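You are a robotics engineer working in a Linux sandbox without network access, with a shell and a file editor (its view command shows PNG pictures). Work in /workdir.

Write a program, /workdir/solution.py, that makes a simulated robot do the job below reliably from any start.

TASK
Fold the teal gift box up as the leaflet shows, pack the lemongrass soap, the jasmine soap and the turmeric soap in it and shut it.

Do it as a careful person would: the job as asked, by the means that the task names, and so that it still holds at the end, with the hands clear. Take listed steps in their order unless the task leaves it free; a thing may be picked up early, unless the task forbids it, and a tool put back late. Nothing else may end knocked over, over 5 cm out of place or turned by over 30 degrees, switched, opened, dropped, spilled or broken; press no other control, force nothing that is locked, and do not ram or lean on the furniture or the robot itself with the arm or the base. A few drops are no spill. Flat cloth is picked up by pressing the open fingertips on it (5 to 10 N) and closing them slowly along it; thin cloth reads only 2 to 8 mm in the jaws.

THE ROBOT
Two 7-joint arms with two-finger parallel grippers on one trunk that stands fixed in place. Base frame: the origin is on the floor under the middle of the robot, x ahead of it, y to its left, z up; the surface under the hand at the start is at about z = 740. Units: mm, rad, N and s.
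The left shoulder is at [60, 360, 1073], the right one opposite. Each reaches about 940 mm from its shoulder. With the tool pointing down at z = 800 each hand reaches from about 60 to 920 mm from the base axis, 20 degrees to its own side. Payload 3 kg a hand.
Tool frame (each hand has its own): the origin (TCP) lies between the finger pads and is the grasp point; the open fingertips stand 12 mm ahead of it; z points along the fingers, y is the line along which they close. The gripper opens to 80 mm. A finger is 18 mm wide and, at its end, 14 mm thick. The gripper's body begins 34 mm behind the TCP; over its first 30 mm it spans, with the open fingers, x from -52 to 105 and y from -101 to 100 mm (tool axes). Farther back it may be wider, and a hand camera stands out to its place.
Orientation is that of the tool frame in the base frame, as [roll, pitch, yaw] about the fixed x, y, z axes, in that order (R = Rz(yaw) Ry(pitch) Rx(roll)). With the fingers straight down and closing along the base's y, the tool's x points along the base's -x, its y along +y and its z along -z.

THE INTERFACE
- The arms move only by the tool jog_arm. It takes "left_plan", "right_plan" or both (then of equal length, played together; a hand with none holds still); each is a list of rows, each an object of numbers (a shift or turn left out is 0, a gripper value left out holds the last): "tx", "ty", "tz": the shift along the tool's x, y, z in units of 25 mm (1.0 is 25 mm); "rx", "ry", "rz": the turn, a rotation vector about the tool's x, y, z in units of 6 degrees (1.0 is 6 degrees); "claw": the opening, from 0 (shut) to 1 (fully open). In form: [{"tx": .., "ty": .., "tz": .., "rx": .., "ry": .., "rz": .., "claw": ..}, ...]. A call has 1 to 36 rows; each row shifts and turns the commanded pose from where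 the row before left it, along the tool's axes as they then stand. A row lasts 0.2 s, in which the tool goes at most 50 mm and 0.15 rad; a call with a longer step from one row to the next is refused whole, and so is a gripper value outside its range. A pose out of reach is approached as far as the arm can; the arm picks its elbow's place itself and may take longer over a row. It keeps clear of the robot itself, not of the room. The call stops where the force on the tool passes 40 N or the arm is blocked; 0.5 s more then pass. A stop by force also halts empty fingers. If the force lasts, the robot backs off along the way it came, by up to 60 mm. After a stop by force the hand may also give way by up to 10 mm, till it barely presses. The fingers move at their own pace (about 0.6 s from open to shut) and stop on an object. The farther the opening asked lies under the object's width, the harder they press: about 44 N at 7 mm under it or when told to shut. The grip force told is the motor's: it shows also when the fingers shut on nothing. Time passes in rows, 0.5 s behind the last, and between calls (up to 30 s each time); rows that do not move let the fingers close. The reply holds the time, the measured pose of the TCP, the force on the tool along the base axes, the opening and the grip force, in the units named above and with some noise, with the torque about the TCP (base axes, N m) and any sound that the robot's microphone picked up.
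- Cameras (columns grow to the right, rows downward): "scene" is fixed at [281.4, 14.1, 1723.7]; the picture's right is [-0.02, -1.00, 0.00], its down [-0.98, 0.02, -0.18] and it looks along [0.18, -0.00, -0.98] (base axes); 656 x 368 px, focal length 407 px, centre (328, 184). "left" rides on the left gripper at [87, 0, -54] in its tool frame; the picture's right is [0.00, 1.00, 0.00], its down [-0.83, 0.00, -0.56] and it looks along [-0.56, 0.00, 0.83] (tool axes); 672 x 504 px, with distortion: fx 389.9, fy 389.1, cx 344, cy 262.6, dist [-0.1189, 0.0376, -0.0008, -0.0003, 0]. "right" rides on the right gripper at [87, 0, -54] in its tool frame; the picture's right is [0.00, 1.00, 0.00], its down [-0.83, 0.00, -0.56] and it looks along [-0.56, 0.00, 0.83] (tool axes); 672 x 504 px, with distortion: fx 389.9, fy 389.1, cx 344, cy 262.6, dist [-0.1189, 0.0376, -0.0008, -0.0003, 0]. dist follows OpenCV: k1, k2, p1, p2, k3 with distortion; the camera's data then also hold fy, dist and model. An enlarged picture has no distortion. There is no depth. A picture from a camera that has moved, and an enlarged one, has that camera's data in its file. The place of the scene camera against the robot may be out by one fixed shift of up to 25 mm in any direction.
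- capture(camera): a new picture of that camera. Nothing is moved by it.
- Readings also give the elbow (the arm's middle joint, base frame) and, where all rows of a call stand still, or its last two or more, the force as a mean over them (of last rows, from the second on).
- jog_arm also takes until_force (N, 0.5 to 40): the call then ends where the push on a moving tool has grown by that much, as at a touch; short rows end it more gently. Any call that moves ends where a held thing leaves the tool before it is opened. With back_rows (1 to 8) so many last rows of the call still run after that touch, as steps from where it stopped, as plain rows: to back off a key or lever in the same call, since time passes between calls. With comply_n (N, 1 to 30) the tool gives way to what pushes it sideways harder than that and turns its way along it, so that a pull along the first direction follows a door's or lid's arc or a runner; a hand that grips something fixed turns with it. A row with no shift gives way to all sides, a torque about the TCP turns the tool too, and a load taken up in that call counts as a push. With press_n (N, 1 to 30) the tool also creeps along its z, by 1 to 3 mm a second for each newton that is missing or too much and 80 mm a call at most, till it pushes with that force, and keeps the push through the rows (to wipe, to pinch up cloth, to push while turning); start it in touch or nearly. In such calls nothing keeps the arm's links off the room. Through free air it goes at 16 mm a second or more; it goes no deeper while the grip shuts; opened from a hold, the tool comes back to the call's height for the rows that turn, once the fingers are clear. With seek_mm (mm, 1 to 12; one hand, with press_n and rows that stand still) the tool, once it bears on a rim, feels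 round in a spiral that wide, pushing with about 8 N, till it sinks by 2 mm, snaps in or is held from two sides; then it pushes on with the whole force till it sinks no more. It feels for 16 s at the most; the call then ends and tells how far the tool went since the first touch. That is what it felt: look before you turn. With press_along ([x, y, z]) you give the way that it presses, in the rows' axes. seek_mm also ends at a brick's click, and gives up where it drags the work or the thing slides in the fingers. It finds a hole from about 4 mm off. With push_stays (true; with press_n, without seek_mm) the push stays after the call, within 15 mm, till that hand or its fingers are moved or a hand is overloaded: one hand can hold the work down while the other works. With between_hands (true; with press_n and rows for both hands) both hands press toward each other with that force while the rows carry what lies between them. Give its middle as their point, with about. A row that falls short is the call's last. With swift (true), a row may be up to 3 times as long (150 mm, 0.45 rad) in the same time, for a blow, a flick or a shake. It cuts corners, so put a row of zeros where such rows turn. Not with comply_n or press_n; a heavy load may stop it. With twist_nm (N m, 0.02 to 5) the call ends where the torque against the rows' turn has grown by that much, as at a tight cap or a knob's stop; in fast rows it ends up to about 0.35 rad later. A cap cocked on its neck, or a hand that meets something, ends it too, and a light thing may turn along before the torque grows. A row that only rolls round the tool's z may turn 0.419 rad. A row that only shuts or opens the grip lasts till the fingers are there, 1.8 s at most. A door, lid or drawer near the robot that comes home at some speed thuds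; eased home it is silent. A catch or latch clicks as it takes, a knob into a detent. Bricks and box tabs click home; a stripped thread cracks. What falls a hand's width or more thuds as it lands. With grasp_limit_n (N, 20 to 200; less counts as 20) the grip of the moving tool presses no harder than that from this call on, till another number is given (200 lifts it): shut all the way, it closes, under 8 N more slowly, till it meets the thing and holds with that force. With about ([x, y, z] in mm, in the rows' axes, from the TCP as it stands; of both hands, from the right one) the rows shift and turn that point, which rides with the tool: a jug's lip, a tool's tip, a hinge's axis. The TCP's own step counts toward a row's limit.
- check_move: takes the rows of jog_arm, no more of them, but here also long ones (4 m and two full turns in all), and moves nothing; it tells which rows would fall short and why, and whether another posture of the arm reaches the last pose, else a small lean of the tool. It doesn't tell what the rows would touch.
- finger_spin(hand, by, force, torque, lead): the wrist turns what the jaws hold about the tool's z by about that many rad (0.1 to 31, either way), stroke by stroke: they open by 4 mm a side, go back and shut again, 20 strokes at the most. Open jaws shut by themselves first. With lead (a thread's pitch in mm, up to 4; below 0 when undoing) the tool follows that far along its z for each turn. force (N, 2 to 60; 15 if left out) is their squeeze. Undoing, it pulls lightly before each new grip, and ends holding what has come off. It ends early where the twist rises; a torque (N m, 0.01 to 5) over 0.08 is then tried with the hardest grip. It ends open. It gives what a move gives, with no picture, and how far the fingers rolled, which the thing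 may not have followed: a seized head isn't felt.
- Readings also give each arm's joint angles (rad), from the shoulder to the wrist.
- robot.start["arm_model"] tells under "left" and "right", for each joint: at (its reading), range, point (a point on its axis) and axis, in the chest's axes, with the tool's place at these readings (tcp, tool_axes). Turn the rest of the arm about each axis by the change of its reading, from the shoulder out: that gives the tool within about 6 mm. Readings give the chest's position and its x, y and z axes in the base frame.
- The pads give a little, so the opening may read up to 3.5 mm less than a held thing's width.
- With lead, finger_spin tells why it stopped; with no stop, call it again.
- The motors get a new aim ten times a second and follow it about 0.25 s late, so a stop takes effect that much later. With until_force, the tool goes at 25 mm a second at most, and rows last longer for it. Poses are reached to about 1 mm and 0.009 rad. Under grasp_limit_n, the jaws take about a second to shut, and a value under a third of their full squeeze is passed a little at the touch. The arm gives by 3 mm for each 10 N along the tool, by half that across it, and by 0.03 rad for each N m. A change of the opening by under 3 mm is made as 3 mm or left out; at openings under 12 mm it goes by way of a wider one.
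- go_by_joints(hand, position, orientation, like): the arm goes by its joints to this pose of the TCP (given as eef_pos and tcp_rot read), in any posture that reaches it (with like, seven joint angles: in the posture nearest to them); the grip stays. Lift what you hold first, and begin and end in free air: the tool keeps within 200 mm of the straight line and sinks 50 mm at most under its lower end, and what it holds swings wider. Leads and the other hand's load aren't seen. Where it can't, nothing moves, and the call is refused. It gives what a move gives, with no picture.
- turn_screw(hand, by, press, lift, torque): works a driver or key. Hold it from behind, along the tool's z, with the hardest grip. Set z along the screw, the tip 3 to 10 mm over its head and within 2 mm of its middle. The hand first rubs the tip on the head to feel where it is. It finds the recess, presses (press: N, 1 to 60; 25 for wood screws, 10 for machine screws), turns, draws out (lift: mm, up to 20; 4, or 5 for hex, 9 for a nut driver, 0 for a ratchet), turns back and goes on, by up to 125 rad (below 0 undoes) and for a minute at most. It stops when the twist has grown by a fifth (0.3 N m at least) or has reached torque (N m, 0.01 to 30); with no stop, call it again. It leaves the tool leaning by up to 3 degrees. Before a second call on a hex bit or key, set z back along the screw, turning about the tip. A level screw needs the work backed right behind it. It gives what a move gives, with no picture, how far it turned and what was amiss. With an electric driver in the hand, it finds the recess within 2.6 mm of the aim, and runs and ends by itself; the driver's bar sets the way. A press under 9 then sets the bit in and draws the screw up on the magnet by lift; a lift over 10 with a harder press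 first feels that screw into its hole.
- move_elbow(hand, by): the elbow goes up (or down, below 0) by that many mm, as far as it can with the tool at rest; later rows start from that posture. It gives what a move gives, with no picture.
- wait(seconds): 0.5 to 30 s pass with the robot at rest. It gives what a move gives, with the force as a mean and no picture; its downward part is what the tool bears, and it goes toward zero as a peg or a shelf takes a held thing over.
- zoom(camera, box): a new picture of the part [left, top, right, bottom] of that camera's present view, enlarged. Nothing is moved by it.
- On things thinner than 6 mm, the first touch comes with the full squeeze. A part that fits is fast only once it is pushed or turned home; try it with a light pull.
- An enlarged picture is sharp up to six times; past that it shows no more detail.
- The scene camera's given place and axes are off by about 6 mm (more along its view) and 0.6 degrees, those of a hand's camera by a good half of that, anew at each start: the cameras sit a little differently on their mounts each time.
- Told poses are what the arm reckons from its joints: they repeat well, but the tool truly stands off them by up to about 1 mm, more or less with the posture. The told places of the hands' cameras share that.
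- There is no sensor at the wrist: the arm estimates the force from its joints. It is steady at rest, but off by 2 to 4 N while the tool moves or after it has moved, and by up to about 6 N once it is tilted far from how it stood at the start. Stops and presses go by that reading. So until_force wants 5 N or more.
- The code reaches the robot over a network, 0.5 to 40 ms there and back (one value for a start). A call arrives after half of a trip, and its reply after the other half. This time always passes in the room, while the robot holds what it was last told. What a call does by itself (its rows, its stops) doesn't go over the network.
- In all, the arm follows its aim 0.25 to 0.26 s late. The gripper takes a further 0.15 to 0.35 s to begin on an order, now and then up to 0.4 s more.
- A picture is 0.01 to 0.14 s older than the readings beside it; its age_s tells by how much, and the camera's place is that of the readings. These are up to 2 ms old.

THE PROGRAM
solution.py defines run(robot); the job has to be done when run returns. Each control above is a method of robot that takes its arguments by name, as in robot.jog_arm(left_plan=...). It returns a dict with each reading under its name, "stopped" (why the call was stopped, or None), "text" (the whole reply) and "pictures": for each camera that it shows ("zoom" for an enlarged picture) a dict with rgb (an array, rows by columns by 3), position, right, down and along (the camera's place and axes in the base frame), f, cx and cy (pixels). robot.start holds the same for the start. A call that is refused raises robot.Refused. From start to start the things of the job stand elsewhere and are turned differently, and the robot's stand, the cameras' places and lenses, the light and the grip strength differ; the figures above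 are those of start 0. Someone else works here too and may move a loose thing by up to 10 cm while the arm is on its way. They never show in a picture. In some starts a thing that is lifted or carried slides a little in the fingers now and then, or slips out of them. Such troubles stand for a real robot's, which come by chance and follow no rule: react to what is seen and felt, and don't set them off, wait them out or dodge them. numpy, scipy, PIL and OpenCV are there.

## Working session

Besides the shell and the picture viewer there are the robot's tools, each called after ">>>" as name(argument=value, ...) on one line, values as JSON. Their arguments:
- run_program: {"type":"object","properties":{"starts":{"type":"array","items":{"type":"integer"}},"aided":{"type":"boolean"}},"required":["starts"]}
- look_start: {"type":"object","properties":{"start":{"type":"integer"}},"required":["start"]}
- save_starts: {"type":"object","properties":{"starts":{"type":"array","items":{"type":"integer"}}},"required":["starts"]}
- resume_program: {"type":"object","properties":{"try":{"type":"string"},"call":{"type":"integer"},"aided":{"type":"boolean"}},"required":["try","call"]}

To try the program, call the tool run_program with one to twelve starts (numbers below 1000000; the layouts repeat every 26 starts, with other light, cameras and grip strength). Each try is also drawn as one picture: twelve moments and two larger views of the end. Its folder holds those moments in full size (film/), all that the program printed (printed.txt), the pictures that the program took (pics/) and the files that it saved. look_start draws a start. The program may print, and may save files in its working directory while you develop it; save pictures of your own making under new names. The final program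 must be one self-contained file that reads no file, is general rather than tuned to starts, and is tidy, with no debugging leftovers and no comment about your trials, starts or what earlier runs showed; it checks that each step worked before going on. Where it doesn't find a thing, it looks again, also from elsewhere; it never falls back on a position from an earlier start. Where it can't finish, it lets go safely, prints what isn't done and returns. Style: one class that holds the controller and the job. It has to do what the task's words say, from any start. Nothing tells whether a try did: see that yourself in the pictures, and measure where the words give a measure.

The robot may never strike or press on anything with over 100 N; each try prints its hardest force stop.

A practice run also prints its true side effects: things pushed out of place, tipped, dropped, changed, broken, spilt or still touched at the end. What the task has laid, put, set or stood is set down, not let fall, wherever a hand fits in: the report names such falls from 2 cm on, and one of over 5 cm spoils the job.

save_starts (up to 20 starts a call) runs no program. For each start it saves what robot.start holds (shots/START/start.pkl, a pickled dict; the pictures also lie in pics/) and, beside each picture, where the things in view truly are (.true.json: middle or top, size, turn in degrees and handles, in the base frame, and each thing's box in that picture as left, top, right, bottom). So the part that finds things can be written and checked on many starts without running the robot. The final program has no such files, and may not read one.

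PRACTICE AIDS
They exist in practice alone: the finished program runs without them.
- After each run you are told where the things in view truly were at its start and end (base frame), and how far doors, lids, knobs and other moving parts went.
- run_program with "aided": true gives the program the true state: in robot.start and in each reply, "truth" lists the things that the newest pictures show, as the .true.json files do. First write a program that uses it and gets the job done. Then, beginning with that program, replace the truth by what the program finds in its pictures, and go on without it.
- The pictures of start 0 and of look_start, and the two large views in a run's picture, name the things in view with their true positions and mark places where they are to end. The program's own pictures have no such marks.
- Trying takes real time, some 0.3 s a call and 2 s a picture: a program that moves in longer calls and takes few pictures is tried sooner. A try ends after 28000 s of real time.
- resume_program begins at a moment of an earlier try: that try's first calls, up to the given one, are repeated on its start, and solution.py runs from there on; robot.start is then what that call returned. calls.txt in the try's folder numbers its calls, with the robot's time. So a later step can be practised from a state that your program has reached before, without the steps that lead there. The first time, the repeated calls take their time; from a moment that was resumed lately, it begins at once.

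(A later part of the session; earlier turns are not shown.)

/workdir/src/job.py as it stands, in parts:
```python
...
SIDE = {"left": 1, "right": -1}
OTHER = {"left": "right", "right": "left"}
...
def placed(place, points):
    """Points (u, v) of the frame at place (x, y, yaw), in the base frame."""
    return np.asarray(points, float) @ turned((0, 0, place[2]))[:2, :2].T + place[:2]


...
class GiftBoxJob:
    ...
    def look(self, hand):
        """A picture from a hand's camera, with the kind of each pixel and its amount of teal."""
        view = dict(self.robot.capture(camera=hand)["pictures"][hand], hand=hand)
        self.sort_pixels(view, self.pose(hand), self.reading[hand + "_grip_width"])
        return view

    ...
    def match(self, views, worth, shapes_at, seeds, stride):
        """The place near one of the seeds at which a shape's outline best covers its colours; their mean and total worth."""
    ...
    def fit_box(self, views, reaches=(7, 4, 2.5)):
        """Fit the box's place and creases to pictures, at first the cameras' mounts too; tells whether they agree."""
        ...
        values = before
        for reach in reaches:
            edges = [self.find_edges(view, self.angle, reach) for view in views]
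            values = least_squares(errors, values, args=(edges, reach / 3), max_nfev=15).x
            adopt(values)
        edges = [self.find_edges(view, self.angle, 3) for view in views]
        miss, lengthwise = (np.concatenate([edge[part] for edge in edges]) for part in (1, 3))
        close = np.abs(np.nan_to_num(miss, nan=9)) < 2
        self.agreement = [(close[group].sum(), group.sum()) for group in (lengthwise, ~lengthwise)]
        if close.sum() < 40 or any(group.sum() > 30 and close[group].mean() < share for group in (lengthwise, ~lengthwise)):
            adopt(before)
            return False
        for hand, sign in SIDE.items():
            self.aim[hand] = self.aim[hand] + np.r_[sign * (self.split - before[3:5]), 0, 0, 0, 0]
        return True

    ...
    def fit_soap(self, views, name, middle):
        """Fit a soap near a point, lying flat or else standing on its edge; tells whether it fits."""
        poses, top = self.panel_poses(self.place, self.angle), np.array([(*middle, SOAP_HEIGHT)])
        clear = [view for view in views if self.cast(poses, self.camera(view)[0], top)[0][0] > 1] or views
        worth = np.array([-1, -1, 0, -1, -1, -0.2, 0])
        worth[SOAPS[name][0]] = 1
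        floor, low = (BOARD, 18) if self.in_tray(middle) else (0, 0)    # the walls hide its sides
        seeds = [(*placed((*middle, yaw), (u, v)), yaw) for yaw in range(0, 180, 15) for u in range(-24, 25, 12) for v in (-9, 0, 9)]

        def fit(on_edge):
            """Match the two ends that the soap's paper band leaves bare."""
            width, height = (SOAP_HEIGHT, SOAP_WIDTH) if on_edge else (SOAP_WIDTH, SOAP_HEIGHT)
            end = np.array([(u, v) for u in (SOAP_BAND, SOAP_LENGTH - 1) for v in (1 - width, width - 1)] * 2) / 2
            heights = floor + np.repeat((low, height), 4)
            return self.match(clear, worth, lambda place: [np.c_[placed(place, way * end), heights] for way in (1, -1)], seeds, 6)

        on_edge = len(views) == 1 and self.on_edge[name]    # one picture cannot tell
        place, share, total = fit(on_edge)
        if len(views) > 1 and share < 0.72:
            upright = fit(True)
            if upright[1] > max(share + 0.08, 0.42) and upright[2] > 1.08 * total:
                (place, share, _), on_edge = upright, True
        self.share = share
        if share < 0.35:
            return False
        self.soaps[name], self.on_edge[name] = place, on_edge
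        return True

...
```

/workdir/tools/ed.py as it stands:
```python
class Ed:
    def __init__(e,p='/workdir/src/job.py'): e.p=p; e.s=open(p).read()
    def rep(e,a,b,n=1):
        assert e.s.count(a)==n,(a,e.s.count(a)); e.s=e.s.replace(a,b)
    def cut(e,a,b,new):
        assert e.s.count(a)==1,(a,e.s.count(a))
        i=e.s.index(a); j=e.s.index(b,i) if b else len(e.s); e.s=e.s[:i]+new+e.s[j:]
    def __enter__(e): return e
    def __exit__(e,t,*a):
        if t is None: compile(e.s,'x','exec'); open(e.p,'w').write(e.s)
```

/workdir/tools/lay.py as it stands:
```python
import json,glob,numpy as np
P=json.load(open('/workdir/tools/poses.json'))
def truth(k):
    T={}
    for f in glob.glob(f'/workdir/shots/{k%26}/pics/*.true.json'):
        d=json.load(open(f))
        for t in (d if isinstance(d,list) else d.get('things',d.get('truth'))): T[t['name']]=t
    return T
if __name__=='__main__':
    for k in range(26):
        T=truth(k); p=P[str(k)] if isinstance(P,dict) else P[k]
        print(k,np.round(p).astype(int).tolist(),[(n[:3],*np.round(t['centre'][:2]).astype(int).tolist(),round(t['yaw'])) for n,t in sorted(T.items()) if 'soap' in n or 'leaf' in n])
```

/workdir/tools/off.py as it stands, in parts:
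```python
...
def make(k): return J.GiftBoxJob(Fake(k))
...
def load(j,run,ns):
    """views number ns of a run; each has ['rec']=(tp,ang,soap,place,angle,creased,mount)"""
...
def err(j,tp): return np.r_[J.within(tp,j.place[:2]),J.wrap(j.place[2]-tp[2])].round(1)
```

```bash
cd /workdir; sed -n 860,1297p src/job.py
```

```text
        """Where to slide the box next on its way to the station, or None if it is there.

        A box that is far off is first drawn back from the leaflet, then centred, then turned.
        """
        if self.is_shut() or (np.abs(place - (self.station(), 0, 0)) < (9, 20, 4)).all():
            return None
        here = np.array([*placed(place, (MIDDLE, 0)), place[2]])
        goal = np.array([self.station() + MIDDLE, 0, 0])
        if abs(here[1]) > 60 or abs(here[2]) > 10:
            goal[0] = min(goal[0], self.room(0, 240) - 240)
            if here[0] > goal[0] + 20:
                goal[1:] = here[1:]
            elif abs(here[1]) > 40:
                goal[2] = here[2]
        way = goal - here
        goal = here + way / max(1, np.hypot(*way[:2]) / stride, abs(way[2]) / swing)
        return np.array([*placed(goal, (-MIDDLE, 0)), goal[2]])

    def in_the_way(self, point, margin=0):
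        """Whether a soap here would be under the working hands, near the leaflet or a shoulder, or on the box's way."""
        if abs(point[1]) < 220 + margin or point[0] > self.room(point[1], 110) - 140 - margin or self.cramped(point, margin):
            return True
        outline = cv2.convexHull(np.float32(np.vstack(self.box_shapes(BASE))[:, :2]))
        place = self.next_place(self.place, 15, 5)
        while place is not None:
            if cv2.pointPolygonTest(outline, within(place, point).tolist(), True) > -55 - margin:
                return True
            place = self.next_place(place, 15, 5)
        return False

    def slide_box(self, goal):
        """Slide the box to a place under the fingertips of both hands, which go a little farther as they creep."""
        u, apart = (0, 62) if self.creased else (MIDDLE, 85)

        def at(hand, share, z):
            start, end = placed(self.place, (u, 0)), placed(goal, (u, 0))
            frame = (*(start + share * (end - start)), (share - 0.55) * (goal[2] - self.place[2]))
            return self.to(0, SIDE[hand] * apart, z, SIDE[hand] * 90, (5, SIDE[hand] * 8), pace=6, claw=12, frame=frame)

        self.stand_by()
        for hand in SIDE:
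            self.set_elbow(hand, SIDE[hand] * max(SIDE[hand] * at(hand, share, 0)["pose"][1] for share in (0, 1)))
        self.move({hand: [{**at(hand, 0, 170), "pace": 35, "claw": 80}] for hand in SIDE})
        self.confirm()
        self.move({hand: [{**at(hand, 0, 50), "pace": 25}] for hand in SIDE})
        for hand in SIDE:
            self.land(hand, at(hand, 0, BOARD + 2.5), 16)
        self.move({hand: [*(at(hand, share, self.aim[hand][2]) for share in np.linspace(0.1, 1.15, 8)), STILL] for hand in SIDE})
        self.move({hand: self.ascent(hand, 90) for hand in SIDE})

    def drag_box(self, goal):
        """Draw the box to a place by its front wall."""
        hand = "left" if self.place[1] > 20 else "right"

        def at(z, pace=35, frame=None):
            return self.to(-57.5, 0, z, SIDE[hand] * 90, pace=pace, frame=frame)

        self.approach(hand, {**at(90), "claw": 26}, height=170)
        self.confirm()
        self.go(hand, at(55), at(28, 6), {"claw": 17}, {"claw": 0}, STILL, at(28, 10, goal), STILL, {"claw": 26}, grasp_limit_n=20)
        self.go(hand, at(90, 15, goal), grasp_limit_n=200)

    def arrange(self):
        """Clear the soaps out of the way and bring the box to its station."""
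        for _ in range(16):
            for name in self.loose():
                if self.in_the_way(self.soaps[name][:2]) and not self.in_tray(self.soaps[name][:2]):
                    self.put_aside(self.grasp(name, ALL_GRIPS, 6), name)
            goal = self.next_place(self.place, 130, 60)
            if goal is None:
                return
            (self.drag_box if self.locked() else self.slide_box)(goal)
            self.place = goal
            views = self.overview(outs=(200,))
            if not self.measure(views):
                self.survey()
        raise RuntimeError("the box does not follow the hand")

    def settle(self, states=(), upset=False):
        """See to it that the box is at its station with room round it, and tell in which of these states it is."""
        for _ in range(6):
            try:
                if upset:
                    self.survey(states)
                    self.arrange()
                self.stand_by()
                views = [self.look(hand) for hand in SIDE]
                if self.measure(views, states) and not self.cluttered(views) and not self.strayed():
                    return views
            except self.troubles as trouble:
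                print("While arranging things:", trouble)
                self.let_go()
            upset = True
        raise RuntimeError("the box cannot be brought to where it is worked on")

    def strayed(self):
        return not self.is_shut() and (np.abs(self.place - (self.station(), 0, 0)) > (16, 35, 8)).any()

    # ------------------------------------------------------------------ folding

    def hold(self, hand, u, v, opening, force=22):
        """Pin the box down with the fingertips of one hand."""
        def step(z):
            return self.to(u, v, z, SIDE[hand] * 90, (0, SIDE[hand] * 8), claw=opening)

        self.approach(hand, step(75))
        self.confirm()
        self.land(hand, step(BOARD + 1.1), force)

    def lift_edge(self, hand, step, width, angles, sag=0.0):
        """Press a finger's back against the edge of a flat panel and turn the panel up by friction.

        step(out, z) puts the finger's back so far out from the crease.  Gives the table's height and
        how much farther out than expected the edge was felt.
        """
        outward = unit((step(1, 0)["pose"] - step(0, 0)["pose"])[:2])

        def leaning(out, z, pace=6):
            """The hand leans a little, for two fingertips that rub on the table together chatter."""
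            return {"pose": step(out, z + 0.7)["pose"] - (0, 0, 0, 0, *(3 * outward)), "pace": pace, "claw": 0}

        self.approach(hand, leaning(width + 6, 10), height=75)
        table = self.land(hand, leaning(width + 6, 0), 0) - 0.7
        if not angles:
            return table, 0
        self.go(hand, leaning(width + 6, table + 0.6), leaning(width - 1.5, table + 0.6, 2), leaning(width - 3.5, table - 0.8, 1.5),
                STILL)
        give = (self.aim[hand] - self.pose(hand))[:3]
        shift = -3.5 - give[:2] @ outward
        path = []
        for angle in angles:
            (cos, sin), radius, preload = ray(angle), width - sag * angle, 1 - angle / 120
            path.append(leaning(shift + radius * cos + 1.5 * sin + min(give[:2] @ outward, -2.5) * preload,
                                table + radius * sin + 1.5 * (1 - cos) + give[2] * preload - angle / 15))
        self.go(hand, *path, STILL)
        return table, shift

    def fold_up(self, hand, name, hinge, azimuth, grab, seconds):
        """Turn a panel up at a point of its crease, get a finger behind it and bend it over, grab mm from the crease."""
        outward = -self.faces[name][0][0, :2]
        width = ((self.corners[name][:, :2] - hinge) @ outward).max()
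        final, shift = self.bend[name.split()[-1]], 0

        def step(out, z, pace=6):
            return self.to(*(hinge + outward * (out + shift + FINGER)), z, azimuth, pace=pace)

        def behind(angle):
            cos, sin = ray(angle)
            if angle <= 90:
                return step(width * cos + 1.5 * sin - 2.5 * cos ** 2,
                            max(table + 1.5, 1.5 * (1 - cos) + width * (sin - 1) + grab))
            return step(grab * cos + 1.5 * sin, 1.5 * (1 - cos) + grab * sin)

        table, shift = self.lift_edge(hand, step, width, range(4, 41, 4) if self.angle[name] < 10 else ())
        self.go(hand, step(width + 5, max(table + 2, self.pose(hand)[2] - 4)), step(width + 5, table + 1.5), STILL)
        self.go(hand, *map(behind, np.arange(15, final, 6)), behind(final), STILL, STILL)
        self.pause(seconds)
        self.go(hand, *map(behind, np.arange(final, 90, -12)), step(max(16, width * ray(final / 2)[0]), grab + 2, 8), step(24, 60, 15))

    def fold_side(self, hand):
        sign = SIDE[hand]
        self.hold(OTHER[hand], 28, -sign * 50, 80)
        self.fold_up(hand, f"{hand} side", np.array([-22, sign * 96.5]), sign * 180, 27, 8)
        self.angle.update({f"{hand} front ear": -12, f"{hand} back ear": -12})

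    def fold_ear(self, hand, end):
        """Pinch an ear and swing it round its crease into the box."""
        sign, way, final = SIDE[hand], 1 if end == "back" else -1, self.bend["ear"]

        def at(angle, z=21, pace=8, claw=None):
            u, v = (58.2, 96.5) + 40 * ray(-angle)
            return self.to(way * u, sign * v, z, sign * (90 + way * (90 - angle)), pace=pace, claw=claw)

        first = max(0, self.angle[f"{hand} {end} ear"])
        self.hold(OTHER[hand], 0, -sign * 64, 50, 18)
        self.approach(hand, at(first, claw=36), height=80)
        self.go(hand, {"claw": 0}, STILL, *map(at, np.arange(first + 7.5, final, 7.5)), at(final), STILL, STILL)
        self.pause(6)
        self.go(hand, *map(at, np.arange(final - 7.5, 87, -7.5)), at(87), {"claw": 30}, at(87, 60, 12))

    def fold_front(self):
        """Raise the front wall, roll it over the ears and push its tabs home."""
        hand, opening = "right", 30

        def at(u, z, pace=6, claw=None):
            return self.to(u, -58, z, -90, pace=pace, claw=claw)

        def step(out, z, pace=6, gap=0):
            return at(-61.5 - out - FINGER - gap / 2, z, pace, gap)

        def behind(angle, radius, lower, gap):
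            cos, sin = ray(angle)
            return step(radius * cos + 1.5 * sin, table + max(0.3, 1.5 * (1 - cos) + radius * sin - lower), gap=gap)

        def rolled(wall, curl):
            out, z = 39 * ray(wall) + 7 * ray(wall + 0.58 * curl) + 23.5 * ray(wall + curl) + 1.5 * ray(wall + curl - 90)
            return step(out, z + 1.5, gap=opening)

        self.hold("left", 100, 28, 80, 26)
        flat = int(self.angle["front wall"] < 10)
        table, _ = self.lift_edge(hand, step, 85.5, [*range(2, 20, 2), *range(20, 57, 3)] * flat, sag=1 / 15)
        self.go(hand, *[behind(angle, min(92, 79 + 0.7 * (56 - angle)), 6, 0) for angle in range(52, 9, -6)] * flat,
                step(92.5, table + 7, gap=opening), STILL, STILL)
        self.go(hand, *(behind(angle, 82.5 - angle / 15, 11, opening) for angle in range(16, 69, 4)), STILL)
        self.go(hand, *(rolled(*curl) for curl in ((62, 25), (70, 28), (77, 33), (83, 42), (86, 55), (86, 66), (86, 76))), STILL)
        self.go(hand, rolled(86, 90), at(-54.5, 40, 3), at(-51.5, 28, 3), at(-49.5, 15, 3), at(-49, 6, 2), STILL, until_force=25)
        self.push_tabs_home()

    def push_tabs_home(self):
        """Squeeze the inner wall upright with both hands, for its tabs drag on the floor, then press on its top."""
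        def at(hand, u, z, pace, claw=None):
            return self.to(u, SIDE[hand] * 58, z, SIDE[hand] * 90, (0, 5 * (hand == "left")), pace=pace, claw=claw)

        self.rise("left", 70)
        self.go("left", at("left", 90, 70, 20, claw=40), at("left", -49.5, 70, 25), STILL, at("left", -49.5, 9, 6))
        self.clicks = 0
        for gap in (24, 18, 13, 0, 0):
            self.move({hand: [at(hand, -63 + max(gap, 10) / 2, 8.5, 2, gap), *[STILL] * 4] for hand in SIDE}, may_stop=True)
        if max(self.reading[hand + "_grip_width"] for hand in SIDE) < 5:
            raise RuntimeError("the front wall has slipped off the finger")
        self.go("left", {"claw": 22}, STILL, at("left", -58, 54, 8), at("left", -52, 54, 8, claw=0), STILL, at("left", -52, 46, 2))
        for left, right in ((38, 6), (35, 3), (32, 0), (31, -4)):
            steps = {"left": [at("left", -52, left, 1), STILL, STILL], "right": [at("right", -58, right, 1), STILL, STILL]}
            if self.move(steps, may_stop=True) or self.clicks >= 2:
                break
        self.go("right", at("right", -58, 7, 3), {"claw": 22 if self.clicks else 70}, STILL, at("right", -58, 90, 8))
        if self.clicks:
            self.go("left", at("left", -52, 31.5, 1), STILL, STILL, may_stop=True)
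        self.rise("left", 90, pace=8)
        self.angle.update({f"{side} front ear": 90 for side in SIDE})
        self.angle.update(FRONT_STATES[-1 if self.clicks else -2])

    def fold_wing(self, hand):
        sign = SIDE[hand]
        self.hold(OTHER[hand], 128, -sign * 56, 60)
        self.fold_up(hand, f"{hand} wing", np.array([168, sign * 92]), sign * 180, 21, 8)

    def fold_flap(self):
        """Crease the flap only lightly: its spring against the front wall is what keeps the lid shut."""
        self.hold("left", 125, 50, 80, 26)
        self.fold_up("right", "flap", np.array([213.5, -26]), -90, 21, 2)

    def fold_back(self):
        """Take the lid by its right wing and stand it up together with the back wall."""
        def at(angle, out=13, pace=8):
            u, z = (61.5, BOARD / 2) + 88.5 * ray(angle) + out * ray(angle + 90)
            return self.to(u, -91.5, z, 0, (25 - angle, 0), pace=pace)

        first, final = self.angle["back wall"], self.bend["wall"]
        self.hold("left", -72, 55, 80)
        self.approach("right", {**at(first, 70), "claw": 30}, height=150)
        self.go("right", at(first, 50), at(first), {"claw": 0}, STILL)
        self.go("right", *map(at, np.arange(first + 5, final, 5)), at(final), STILL)
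        self.pause(20)
        self.go("right", *map(at, range(85, 54, -5)), {"claw": 24}, STILL, at(55, 45))

    def crease(self, name, fold, *args):
        """Fold a panel, further each time, till it keeps its angle."""
        kind = name.split()[-1]
        wanted, slack, _, most = CREASES[kind]
        for _ in range(5):
            folded = self.attempt(fold, *args)
            if folded:
                self.angle[name] = wanted
            self.settle([{name: angle} for angle in range(0, 126, 3)], upset=not folded)
            if self.angle[name] >= wanted - slack:
                return
            if folded and self.angle[name] > wanted / 2:
                self.bend[kind] = min(most, self.bend[kind] + (wanted - self.angle[name]) / KEPT)
        raise RuntimeError(f"the {name} does not stay folded")

    def lock_front(self):
        for _ in range(4):
            self.settle(FRONT_STATES, upset=not self.attempt(self.fold_front))
            if self.locked():
                return
        raise RuntimeError("the front wall's tabs do not catch")

    def locked(self):
        return self.angle["front wall"] > 80 and self.angle["wall top"] + self.angle["inner wall"] > 160

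    # ------------------------------------------------------------------ packing and shutting

    def place_soap(self, name):
        hand = self.grasp(name, END_GRIPS, 13)
        if self.on_edge[name]:
            self.put_aside(hand, name)
            return
        sign, v = SIDE[hand], SOAPS[name][1]

        def at(v, z, u=SOAP_U):
            return self.to(u, v, z, sign * 90, pace=25)

        here = {"pose": self.aim[hand]}
        if self.in_tray(here["pose"][:2]):
            self.carry(hand, self.shifted(here, (0, 0, 46), pace=8))
        else:
            self.carry(hand, self.shifted(here, (0, 0, 32), pace=10), at(sign * 200, 45, 35), at(sign * 170, 61, 20))
            self.confirm()
        self.carry(hand, at(v, 61))
        self.put(hand, at(v, BOARD + 13), 73)

    def lies_packed(self, views, name):
        spot = SOAP_U, SOAPS[name][1]
        if not self.find_soap(views, name, placed(self.place, spot)) or self.on_edge[name]:
            return False
        u, v = within(self.place, self.soaps[name][:2]) - spot
        return abs(u) < 28 and abs(v) < 7 and abs(wrap(self.soaps[name][2] - self.place[2], 180)) < 10

    def pack(self, name):
        """Lay a soap at its place in the box, and see to it that those before it are still at theirs."""
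        due = [*self.packed, name]
        for _ in range(7):
            self.attempt(self.place_soap, self.loose()[0])
            views = self.settle()
            self.packed = [soap for soap in due if self.lies_packed(views, soap)]
            if self.packed == due:
                return
            self.settle(upset=True)
        raise RuntimeError(f"the {self.loose()[0]} soap does not get into the box")

    def close_lid(self):
        """Swing the lid over with the right hand while the left one stops the box and then tucks the flap in."""
        def tilted(point, roll, out, pace=8):
            u, z = point + out * ray(-roll)
            return self.to(u, -22, z, -90, (roll, 0), pace=pace, claw=80)

        def push(angle):
            wall, roll = np.interp(angle, (48, 80, 100), (48, 77, 90)), np.interp(angle, (70, 130), (10, 35))
            point = on_lid(wall, angle - wall, np.interp(angle, (60, 100, 140), (97, 90, 85)))
            if angle <= 75:
                point = on_lid(wall, angle - wall, 113) + (1.5 * ray(angle)[0], 0) - 16 * ray(90 - roll)
            return tilted(point, roll, 40 + FINGER)

        def rock(lid, pace=3):
            """One fingertip backs the back wall; the other bears on the lid."""
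            heel = np.array([63.0, 25.0])
            return tilted(heel, np.degrees(np.arccos((heel - on_lid(90, lid, 0)) @ ray(lid) / 80)) - lid, -40, pace)

        def front(u, v, z, pace=35, claw=None, lean=30):
            return self.to(u, v, z, 180, (-lean, 0), pace=pace, claw=claw)

        def tuck(lid, flap, radius=22, back=0, pace=3):
            u, z = on_lid(90, lid, 113, 0) + radius * ray(90 + lid + flap) + 1.5 * ray(lid + flap)
            return front(u - 7.6 - back, 22, max(z, 51.5) - 4.4, pace)

        def together(**steps):
            """Move both hands, each by as much farther as its arm has given way."""
            self.move({hand: [self.shifted(step, (self.aim[hand] - self.pose(hand))[:3] * (1, 0, 1)), STILL]
                       for hand, step in steps.items()})

        u, z = on_lid(self.angle["back wall"], self.angle["lid"], 113) - (61.5, 0)
        first = min(np.degrees(np.arctan2(z, u)) - 9, 94)
        self.set_elbow("left")
        self.approach("right", self.shifted(push(first), (0, 0, 110)), height=190)
        self.approach("left", front(-90, 0, 90, claw=70, lean=12))
        self.confirm()
        self.go("left", front(-85, 0, 20, 10), front(-71, 0, 12, 3))
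        self.go("right", {**push(first), "pace": 15}, *map(push, np.arange(100, first, -6)[::-1]))
        self.go("right", *map(push, range(105, 146, 5)))
        self.go("left", front(-100, 0, 20, claw=0), front(-100, 22, 70))
        self.go("right", rock(62, 4), rock(66), STILL)
        self.go("left", tuck(66, 35, back=30, pace=35), tuck(66, 35, pace=10))
        for lid, flap, radius in ((66, 55, 22), (66, 70, 22), (66, 85, 22), (66, 100, 22), (66, 112, 22), (66, 114, 22),
                                  (69, 112, 23), (72, 109, 23), (74, 107, 21), (76, 105, 17), (78, 103, 14)):
            together(left=tuck(lid, flap, radius), right=rock(lid))
        self.go("left", front(-100, 22, 70, 10))
        for lid in (84, 87, 90, 92):
            self.go("right", rock(lid, 1), STILL)
        self.pause(6)
        self.go("right", rock(80, 2), STILL, self.shifted(rock(80), (15, 0, 40), pace=6), self.to(50, -100, 180, -90))
        self.go("left", front(-85, 22, 110, lean=12), self.to(30, 125, 175, 90, claw=80))
        self.angle.update({"back wall": 88, "lid": 92, "flap": 88})

    def shut(self):
        for _ in range(4):
            closed = self.attempt(self.close_lid)
            self.pause(5)
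            self.settle(LID_STATES, upset=not closed)
            if self.is_shut():
                return
        raise RuntimeError("the lid does not stay shut")

    def is_shut(self):
        return self.angle["back wall"] > 80 and self.angle["back wall"] + self.angle["lid"] > 174

    # ------------------------------------------------------------------ the job

    def attempt(self, action, *args):
        """Try an action; if it runs into trouble, let go and tell so."""
        try:
            action(*args)
        except self.troubles as trouble:
            print("Trying again:", trouble)
            self.let_go()
            return False
        return True

    def prepare(self):
        self.calibrate()
        self.settle(upset=True)

    def free_front(self):
        """The lid is worked on with a hand between the box and the robot."""
        self.nearest = 350
        self.settle()

    def steps(self):
        """What is to be done: for each step its name, its method and the method's arguments."""
        def creases(fold, pattern, *cases):
            return [("fold the " + pattern.format(*case), self.crease, pattern.format(*case), fold, *case) for case in cases]

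        hands = [(hand,) for hand in SIDE]
        return [("make room for the work", self.prepare),
                *creases(self.fold_side, "{} side", *hands),
                *creases(self.fold_ear, "{} {} ear", *((hand, end) for hand in SIDE for end in ("back", "front"))),
                ("lock the front wall", self.lock_front),
                *creases(self.fold_wing, "{} wing", *hands),
                *creases(self.fold_flap, "flap", ()),
                ("make room for the lid", self.free_front),
                *creases(self.fold_back, "back wall", ()),
                *((f"pack the {name} soap", self.pack, name) for name in SOAPS),
                ("shut the lid", self.shut)]

    def run(self):
        steps = self.steps()
        for index, (_, method, *args) in enumerate(steps):
            try:
                method(*args)
            except self.troubles as trouble:
                print(f"Giving up: {trouble}. Not done:", "; ".join(step[0] for step in steps[index:]))
                self.attempt(self.let_go)
                return
        print("The box is folded, packed and shut.")


def run(robot):
    GiftBoxJob(robot).run()
```

```bash
cd /workdir; cat src/t_log.py; cat tools/build.py; cat tools/tr.sh; ls runs | tail -12
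```

```text
# ---- development logging (not part of the final program)
import pickle, sys, time, os
_SH={'right side':'RS','left side':'LS','right front ear':'RFE','left front ear':'LFE','right back ear':'RBE','left back ear':'LBE','front wall':'FW','wall top':'WT','inner wall':'IW','back wall':'BW','lid':'LID','right wing':'RW','left wing':'LW','flap':'FL'}
_PIV={'RS':(0,-96.5),'LS':(0,96.5),'FW':(-61.5,0),'BW':(61.5,0)}
_FLAT={'WT':((-100.5,0),'FW'),'IW':((-107.5,0),'FW WT'),'LID':((100.5,0),'BW'),'FL':((213.5,0),'BW LID'),'RW':((157.3,-91.85),'BW LID'),'LW':((157.3,91.85),'BW LID'),
      'RFE':((-58.3,-116.8),'RS'),'LFE':((-58.3,116.8),'LS'),'RBE':((58.2,-116.8),'RS'),'LBE':((58.2,116.8),'LS')}
def _f(x,n=1): return '['+' '.join(f'{a:.{n}f}' for a in x)+']'
class _Log:
    def __init__(s,robot,n0=0):
        s.r=robot; s.start=robot.start; s.Refused=robot.Refused; s.n=n0; s.ang={}; s.soap={}; s.tp=None; s.box=None; s.job=None; s.f=open('log.txt','w'); s.note(robot.start); s.last={}; s.clock=0
    def w(s,t): s.f.write(t+'\n'); s.f.flush()
    def note(s,r):
        A=[];B=[]; T=r.get('truth') or []
        for t in T:
            n=t['name']
            if n=='teal gift box': s.box=t; A.append((0,0)); B.append(t['centre'][:2])
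            elif 'now' in t: s.ang[_SH[n[14:].replace('lid wing','wing').replace('lid flap','flap')]]=t['now']
            elif 'soap' in n: s.soap[n.split()[0]]=t
        for t in T:
            if 'now' in t:
                k=_SH[t['name'][14:].replace('lid wing','wing').replace('lid flap','flap')]
                if k in _PIV: A.append(_PIV[k]); B.append(t['pivot'][:2])
                elif all(abs(s.ang.get(x,90))<2 for x in _FLAT[k][1].split()): A.append(_FLAT[k][0]); B.append(t['pivot'][:2])
        if len(A)>=3:
            A=np.array(A,float);B=np.array(B,float); a=A-A.mean(0); b=B-B.mean(0)
            y=np.degrees(np.arctan2((a[:,0]*b[:,1]-a[:,1]*b[:,0]).sum(),(a*b).sum())); s.tp=np.r_[B.mean(0)-placed((0,0,y),A.mean(0)),y]
        elif s.box: s.tp=np.r_[s.box['centre'][:2],s.box['yaw']+90]
    def where(s):
        f=sys._getframe(2); o=[]
        while f and len(o)<2:
            if f.f_code.co_name not in('move','go','<listcomp>','pause','look','call','wrapped','attempt'): o.append(f'{f.f_code.co_name}:{f.f_lineno}')
            f=f.f_back
        return '<'.join(o)
    def err(s):
        j=s.job
        return '' if s.tp is None else 'err'+_f([*within(s.tp,j.place[:2]),wrap(j.place[2]-s.tp[2])])
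    def __getattr__(s,name):
        def call(**kw):
            try: r=getattr(s.r,name)(**kw)
            except s.Refused as e: s.w(f'REFUSED {name} {s.where()} {e}'); s.n+=0; raise
            s.n+=1; s.note(r); j=s.job; s.clock=r.get('clock',s.clock)
            if name!='capture':
                keep=j.reading; j.reading=r; o=f"{s.n} {r['clock']:.0f}s {s.where()} "
                for h in SIDE:
                    if h+'_plan' in kw or name!='jog_arm':
                        p=j.pose(h); o+=f"{h[0].upper()}{_f([*within(j.place,p[:2]),p[2]])}a{p[3]:.0f} F{_f(r[h+'_wrist_force'],0)} w{r[h+'_grip_width']:.0f}/{r[h+'_grasp_force']:.0f} s{j.arm_shape(h,r[h+'_joint angles'])[2]:.0f}y{abs(r[h+'_elbow'][1]):.0f} "
                j.reading=keep
                ch={k:v for k,v in s.ang.items() if abs(v-s.last.get(k,0))>1.4}; s.last.update(ch)
                o+=s.err()+(f" t{s.box['tilt']}" if s.box and s.box['tilt'] else '')+' '+' '.join(f'{k}{v:.0f}' for k,v in ch.items())
                ex=[l for l in r['text'].split('\n') if l and not l.startswith(('left','right','clock','chest','stops so'))]
                s.w(o+(' !! '+str(ex)[:260] if ex else '')+(' STOP '+r['stopped'][:110] if r['stopped'] else ''))
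            return r
        return call
def _patch(name,after):
    orig=getattr(GiftBoxJob,name)
    def wrapped(self,*a,**k):
        r=orig(self,*a,**k); after(self,self.robot,r,*a,**k); return r
    setattr(GiftBoxJob,name,wrapped)
def _look(j,L,v,hand):
    v['n']=L.n; os.makedirs('views',exist_ok=True)
    pickle.dump(({k:x for k,x in v.items() if k not in('kind','teal','rgb')},j.pose(hand),j.reading[hand+'_grip_width'],L.tp,dict(L.ang),dict(L.soap),j.place,dict(j.angle),list(j.creased),j.mount,j.split),open(f'views/{L.n}.pkl','wb'))
_patch('look',_look)
_patch('fit_box',lambda j,L,r,views,**k:L.w(f"   fit {[v['n'] for v in views]} {r} {[(int(a),int(b)) for a,b in j.agreement]} {_f(j.place)} {L.err()} sp{_f(j.split)} "+' '.join(f"{_SH[n]}{j.angle[n]:.0f}/{L.ang.get(_SH[n],0):.0f}" for n in j.creased if abs(j.angle[n]-L.ang.get(_SH[n],-99))>2.5 or n==j.creased[-1])))
_patch('read_creases',lambda j,L,r,views,S:L.w("   read "+' '.join(f"{_SH[n]} {j.angle[n]:.0f}/{L.ang.get(_SH[n])}" for n in S[0])))
_patch('find_table',lambda j,L,r,views:L.w(f"   table edge {j.front_edge} room {j.room(0,110)} {j.room(0,240)} {j.room(0,620)}"))
def _soap(j,L,r,views,n,near=None):
    t=L.soap.get(n); p=j.soaps[n] if r else None
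    L.w(f"   soap {n} {[v['n'] for v in views]} {r} "+('EDGE ' if r and j.on_edge[n] else '')+(f"{_f(p)}" if r else '')+(f" err{_f([*(p[:2]-t['centre'][:2]),wrap(p[2]-t['yaw']+90,180)])} z{t['centre'][2]-740:.0f}" if r and t else ''))
_patch('find_soap',_soap)
_patch('cluttered',lambda j,L,r,views:r and L.w('   CLUTTERED'))
_patch('let_go',lambda j,L,r:L.w('   LET GO'))
RESUME=None; LAST=99
def run(robot):
    first=0
    if RESUME:
        st=pickle.load(open(f'/workdir/runs/{RESUME[0]}/state{RESUME[1]}.pkl','rb')); robot.start.setdefault('arm_model',st['job']['arm_model']); first=RESUME[-1]
    L=_Log(robot,st['n'] if RESUME else 0); j=GiftBoxJob(L); L.job=j
    if RESUME: j.__dict__.update({k:v for k,v in st['job'].items() if k not in('bend','locked')}); L.ang={**st['ang'],**L.ang}; j.on_edge=j.on_edge or dict.fromkeys(j.soaps,False)
    steps=j.steps()[:LAST+1]; out=[]
    def wrap_step(i,label,method):
        def go(*a):
            pickle.dump({'n':L.n,'ang':L.ang,'job':{k:v for k,v in j.__dict__.items() if k not in('robot','troubles','reading','steps','hinge','corners','faces','edge_points')}},open(f'state{i}.pkl','wb'))
            L.w(f'=== {i} {label} (call {L.n})'); method(*a)
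        return go
    j.steps=lambda:[(s[0],wrap_step(i,s[0],s[1]),*s[2:]) for i,s in enumerate(steps)][first:]
    j.run(); L.w('=== end'); print(L.n,'calls',' '.join(f'{k}{v:.0f}' for k,v in L.ang.items()))
import sys
s=open('/workdir/src/job.py').read()
for f in sys.argv[1:]: s+='\n\n'+open('/workdir/src/'+f).read()
open('/workdir/solution.py','w').write(s); compile(s,'solution.py','exec')
#!/bin/bash
# show troubles with context
f=runs/$1/log.txt
grep -n -B${2:-3} -A${3:-1} "passed its limit\|out of reach\|REFUSED\|LET GO" $f | grep -v "let_go" | sed -e 's/!! \[.\(stopped in row [0-9]* ([a-z]* hand)\): the force on the tool/!! \1/' | cut -c1-${4:-235}
069_start31
069_start34
069_start39
069_start45
070_start31
070_start39
070_start41
070_start49
071_start31
072_start39
073_start39
074_start39
```

```bash
cd /workdir; cat tools/fittest.py; cat /tmp/v1.py; for r in 070_start31 070_start39 070_start41 070_start49; do echo $r; grep -A2 "place_soap:11[0-9][0-9]" runs/$r/log.txt | grep "fit" | cut -c1-150; done
```

```text
"""regression of fit_box / read_creases over logged runs"""
import off,sys,re,numpy as np,pickle,os
import job as J
from edges import SH
from multiprocessing import Pool
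INV={v:k for k,v in SH.items()}
def cases(run):
    L=open(f'/workdir/runs/{run}/log.txt').read().split('\n'); out=[]; step=-1
    for i,l in enumerate(L):
        if l.startswith('==='): step=l.split()[1]
        m=re.match(r'   fit (\[[\d, ]*\]) (\w+)',l)
        if m and step not in('0','end'):
            ns=eval(m.group(1))
            if out and out[-1][1]==ns: continue
            rd=next((x for x in L[i+1:i+3] if x.startswith('   read')),None)
            out.append((run,ns,m.group(2),rd.split()[1] if rd else None,step))
    return out
def one(c):
    run,ns,was,rd,step=c; j=off.make(int(run.split('start')[1])); j.calibrated=True
    rec=pickle.load(open(f'/workdir/runs/{run}/views/{ns[-1]}.pkl','rb'))[3:]
    j.mount=rec[6]; j.place=rec[3]; j.angle=dict(rec[4]); j.creased=list(rec[5])
    if len(rec)>7: j.split=rec[7]
    V=off.load(j,run,ns); e0=off.err(j,rec[0]); ok=j.fit_box(V); ag=j.agreement; s=''
    e=off.err(j,rec[0])
    if rd:
        S=J.FRONT_STATES if rd=='FW' else J.LID_STATES if step=='15' else [{INV[rd]:a} for a in range(0,126,3)]
        j.read_creases(V,S); s=' '.join(f"{SH[n]}{j.angle[n]:.0f}/{rec[1].get(SH[n],0):.0f}" for n in S[0])
        if max(abs(j.angle[n]-rec[1].get(SH[n],0)) for n in S[0])>6: s+=' <<<'
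    return c,ok,ag,e0,e,s
if __name__=='__main__':
    C=sum((cases(r) for r in sys.argv[1:] if not r.startswith('-')),[])
    with Pool(8) as p: R=p.map(one,C)
    sh=[];E=[]
    for c,ok,ag,e0,e,s in R:
        moved=np.abs(e0).max()>12; share=min(a/b for a,b in ag if b>30) if any(b>30 for a,b in ag) else 0
        if not moved: sh.append(share); E.append(e)
        if '-v' in sys.argv or ok==moved or '<<<' in s or (not moved and (share<.68 or np.abs(e).max()>2.5)) or (moved and share>.3): print(c[0],c[1],c[4],ok,'moved' if moved else '',f'{share:.2f}',[(int(a),int(b)) for a,b in ag],e0,e,s)
    print(len(sh),'share pct',np.percentile(sh,[0,5,25,50]).round(2),'err rms',np.sqrt((np.array(E)**2).mean(0)).round(2))
import off,sys,numpy as np,cv2
run=sys.argv[1]; ns=list(map(int,sys.argv[2:]))
j=off.make(int(run.split('start')[1]))
import pickle
rows=[]
for n in ns:
    rec=pickle.load(open(f'/workdir/runs/{run}/views/{n}.pkl','rb'))[3:]
    j.mount=rec[6]; j.place=rec[3]; j.angle=rec[4]
    v=off.load(j,run,[n])[0]
    rows.append(np.vstack([off.draw(j,v),off.kindimg(v['kind'])]))
cv2.imwrite('/tmp/v.png',np.hstack(rows))
070_start31
   fit [600, 601] True [(3, 3), (105, 105)] [351.9 -1.5 0.1] err[0.4 -0.6 -0.1] sp[0.4 0.4] WT75/87 FL50/53 BW48/47
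   fit [630, 631] True [(3, 4), (128, 129)] [351.2 -2.1 0.2] err[-0.4 -1.3 0.0] sp[0.3 0.7] WT75/87 BW47/47
   fit [660, 661] True [(26, 27), (141, 142)] [351.7 0.4 0.1] err[0.0 1.3 0.0] sp[0.3 0.4] WT74/87 BW47/47
070_start39
   fit [404, 405] True [(2, 27), (121, 122)] [355.6 0.8 -1.2] err[0.0 -0.6 -0.1] sp[-0.2 -0.4] WT78/87 BW47/46
   fit [434, 435] True [(2, 27), (119, 119)] [354.9 0.4 -1.2] err[-0.7 -1.0 -0.1] sp[0.1 -0.1] WT77/87 BW46/46
   fit [464, 465] True [(48, 61), (220, 222)] [354.0 1.5 -1.0] err[-1.3 -0.4 -0.2] sp[0.1 -0.1] RBE83/86 WT76/87 BW46/46
070_start41
   fit [476, 477] True [(4, 5), (114, 116)] [351.1 -1.0 0.1] err[-0.9 0.1 0.1] sp[0.6 0.6] WT73/88 BW48/47
   fit [506, 507] True [(4, 6), (117, 118)] [352.1 -1.8 0.1] err[0.0 -0.4 -0.1] sp[0.5 0.8] WT72/88 BW48/47
   fit [536, 537] True [(53, 56), (167, 169)] [350.6 0.3 0.5] err[-0.4 1.7 -0.0] sp[0.5 0.9] WT71/88 BW47/46
070_start49
   fit [404, 405] True [(5, 5), (100, 100)] [350.8 -2.4 -0.1] err[-0.8 -2.1 0.3] sp[0.3 0.4] WT72/89 BW46/46
   fit [434, 435] True [(19, 20), (110, 114)] [349.8 -1.8 -0.1] err[-0.8 -1.1 0.2] sp[0.0 0.4] LBE82/86 WT71/89 BW45/45
   fit [464, 465] True [(109, 118), (137, 138)] [348.7 0.2 0.4] err[-0.8 0.3 0.2] sp[0.2 0.5] LBE82/86 WT71/89 BW45/45
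```

```bash
cd /workdir; cat > /tmp/c1.py <<'E'
import off,sys,numpy as np,pickle
import job as J
C=[('070_start31',n) for n in (600,630,660)]+[('070_start39',n) for n in (404,434,464)]+[('070_start41',n) for n in (476,506,536)]+[('070_start49',n) for n in (404,434,464)]+[('074_start39',484)]
for run,n in C:
    out=f'{run} {n} '
    for mode in ('both','free'):
        j=off.make(int(run.split('start')[1])); j.calibrated=True
        recs=[pickle.load(open(f'/workdir/runs/{run}/views/{k}.pkl','rb')) for k in (n,n+1)]
        rec=recs[1][3:]
        j.mount=rec[6]; j.place=rec[3]; j.angle=dict(rec[4]); j.creased=list(rec[5]); j.split=rec[7]
        V=off.load(j,run,[n,n+1])
        if mode=='free': V=[v for v,r in zip(V,recs) if r[2]>75]
        e0=off.err(j,rec[0]); ok=j.fit_box(V)
        m=j.match(V,J.BOX_WORTH,j.box_shapes,[j.place],8)
        out+=f' | {mode} {len(V)} {ok} {[(int(a),int(b)) for a,b in j.agreement]} {off.err(j,rec[0])} m{(m[0]-j.place).round(1)} {m[1]:.2f}'
    print(out,'before',e0)
E
./py /tmp/c1.py
```

```text
070_start31 600  | both 2 True [(3, 3), (105, 105)] [ 0.4 -0.6 -0.1] m[-1.4 -4.6  0.2] 0.36 | free 1 True [(3, 3), (105, 105)] [ 0.4 -0.6 -0.1] m[-0.8  0.   0. ] 0.64 before [-0.3  0.3 -0.2]
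070_start31 630  | both 2 True [(3, 4), (128, 129)] [-0.4 -1.3  0. ] m[ -2.9 -16.7   2. ] 0.20 | free 1 True [(3, 3), (128, 130)] [-0.4 -1.1 -0. ] m[-1.  -0.7 -0.2] 0.55 before [-0.1  0.1 -0.2]
070_start31 660  | both 2 True [(26, 27), (141, 142)] [0.  1.3 0. ] m[-1.7  4.8 -0.4] 0.12 | free 1 True [(26, 26), (141, 142)] [0.  1.3 0. ] m[-1.1  0.4  0.1] 0.50 before [-0.3  0.2 -0.1]
070_start39 404  | both 2 True [(2, 27), (121, 122)] [ 0.  -0.6 -0.1] m[ -3.8 -21.5   0.9] 0.21 | free 1 True [(2, 2), (121, 122)] [ 0.  -0.6 -0.1] m[-1.8  0.8 -1. ] 0.61 before [-0.3 -0.5  0. ]
070_start39 434  | both 2 True [(2, 27), (119, 119)] [-0.7 -1.  -0.1] m[ -4.7 -36.8   4.2] 0.06 | free 1 True [(2, 2), (119, 119)] [-0.7 -1.  -0.1] m[-1.4 -0.3 -0.9] 0.50 before [-0.1 -0.7  0. ]
070_start39 464  | both 2 True [(48, 61), (220, 222)] [-1.3 -0.4 -0.2] m[-1.3  8.6 -1.3] 0.08 | free 1 True [(48, 51), (220, 222)] [-1.3 -0.4 -0.2] m[-0.7 -0.8  0.9] 0.53 before [-0.8 -1.2 -0.1]
070_start41 476  | both 2 True [(4, 5), (114, 116)] [-0.9  0.1  0.1] m[-3.1 -5.3 -0.3] 0.29 | free 1 True [(3, 4), (116, 117)] [-0.7  0.2  0.1] m[-2.4 -1.1 -0.7] 0.62 before [-0.2  0.7  0.2]
070_start41 506  | both 2 True [(4, 6), (117, 118)] [ 0.  -0.4 -0.1] m[ -3.1 -22.7   2.4] 0.14 | free 1 True [(3, 5), (118, 119)] [-0.  -0.5 -0.1] m[-1.8  0.5 -1.3] 0.53 before [-0.2  1.  -0.1]
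070_start41 536  | both 2 True [(53, 56), (167, 169)] [-0.4  1.7 -0. ] m[-1.7  4.5 -0.3] 0.16 | free 1 True [(53, 53), (167, 169)] [-0.4  1.7 -0. ] m[-1.3  0.6  0.2] 0.56 before [-0.3  1.  -0.1]
070_start49 404  | both 2 True [(5, 5), (100, 100)] [-0.8 -2.1  0.3] m[-0.5 -6.5  0. ] 0.32 | free 1 True [(4, 4), (93, 93)] [-0.7 -2.2  0.3] m[-1.  -0.1 -0.3] 0.58 before [-0.  -0.1  0.1]
070_start49 434  | both 2 True [(19, 20), (110, 114)] [-0.8 -1.1  0.2] m[ -2.4 -21.7   2.1] 0.14 | free 1 True [(17, 18), (109, 112)] [-0.7 -1.3  0.2] m[-0.8  0.8 -0.8] 0.51 before [-0.2 -0.   0.2]
070_start49 464  | both 2 True [(109, 118), (137, 138)] [-0.8  0.3  0.2] m[-1.2  5.1 -0.5] 0.14 | free 1 True [(109, 110), (137, 137)] [-0.8  0.3  0.2] m[-1.   0.2  0.6] 0.55 before [ 0.2 -0.3  0.1]
074_start39 484  | both 2 False [(11, 34), (133, 137)] [-0.4 -0.6 -0.1] m[ -4.5 -15.3   1.2] 0.20 | free 1 True [(11, 12), (133, 137)] [-0.3 -0.7 -0.2] m[-1.6  0.2 -0.7] 0.66 before [-0.4 -0.6 -0.1]
```

```bash
cd /workdir; cat > /tmp/e.py <<'E'
from ed import Ed
with Ed() as e:
    e.rep('''        """Make sure, just before touching it, that the box is still where it was."""
        views = [self.look(hand) for hand in SIDE]
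''','''        """Make sure, just before touching it, that the box is still where it was; a held soap blocks its hand's view."""
        views = [self.look(hand) for hand in ([OTHER[self.load[0]]] if self.load else SIDE)]
''')
E
./py /tmp/e.py; ./py tools/build.py t_log.py t_opt.py; cat src/t_opt.py; timeout 500 ./py tools/dry.py 5 2>&1 | tail -5; awk 'length>130{print FILENAME": "FNR": "length}' src/job.py
```

```text
Traceback (most recent call last):
  File "/workdir/tools/dry.py", line 37, in <module>
    j=G(R); j.place=np.array(P[str(k)] if isinstance(P,dict) else P[k],float); j.front_edge=float(sys.argv[2]); ys=np.arange(-620,621,4.); j.far_edge=(ys,np.where(abs(ys)<210,j.front_edge+460,950))
                                                                                                  ~~~~~~~~^^^
IndexError: list index out of range
src/job.py: 696: 133
src/job.py: 919: 131
src/job.py: 985: 132
src/job.py: 1017: 135
src/job.py: 1080: 131
```

```bash
cd /workdir; cat > /tmp/e.py <<'E'
from ed import Ed
with Ed() as e:
    e.rep("for group in (lengthwise, ~lengthwise)]\n        if close.sum()","for group in (lengthwise, ~lengthwise)]  # dev\n        if close.sum()")
    e.rep("        self.share = share\n","        self.share = share  # dev\n")
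    e.rep('''        seeds = [(*placed((*middle, yaw), (u, v)), yaw) for yaw in range(0, 180, 15) for u in range(-24, 25, 12) for v in (-9, 0, 9)]
''','''        seeds = [(*placed((*middle, yaw), (u, v)), yaw)
                 for yaw in range(0, 180, 15) for u in range(-24, 25, 12) for v in (-9, 0, 9)]
''')
E
./py /tmp/e.py
cat > tools/build.py <<'E'
import sys
s=open('/workdir/src/job.py').read()
if len(sys.argv)==1: s=''.join(l for l in s.splitlines(True) if not l.rstrip().endswith('# dev'))
for f in sys.argv[1:]: s+='\n\n'+open('/workdir/src/'+f).read()
open('/workdir/solution.py','w').write(s); compile(s,'solution.py','exec')
E
./py tools/build.py t_log.py t_opt.py; timeout 500 ./py tools/dry.py 5 250 2>&1 | tail -5; awk 'length>120{n++} END{print n}' src/job.py
```

```text
slide_box [422.   0.   0.] 
slide_box [435.   0.   0.] 
drag_box [357.   0.   0.] 
The box is folded, packed and shut.
3147 321 {'fold_up:1016': (4, 'bump/body'), 'fold_up:1018': (4, 'body/bump'), 'fold_ear:1037': (8, 'body/bump'), 'close_lid:1226': (8, 'body/bump'), 'close_lid:1227': (8, 'bump/body')}
30
```

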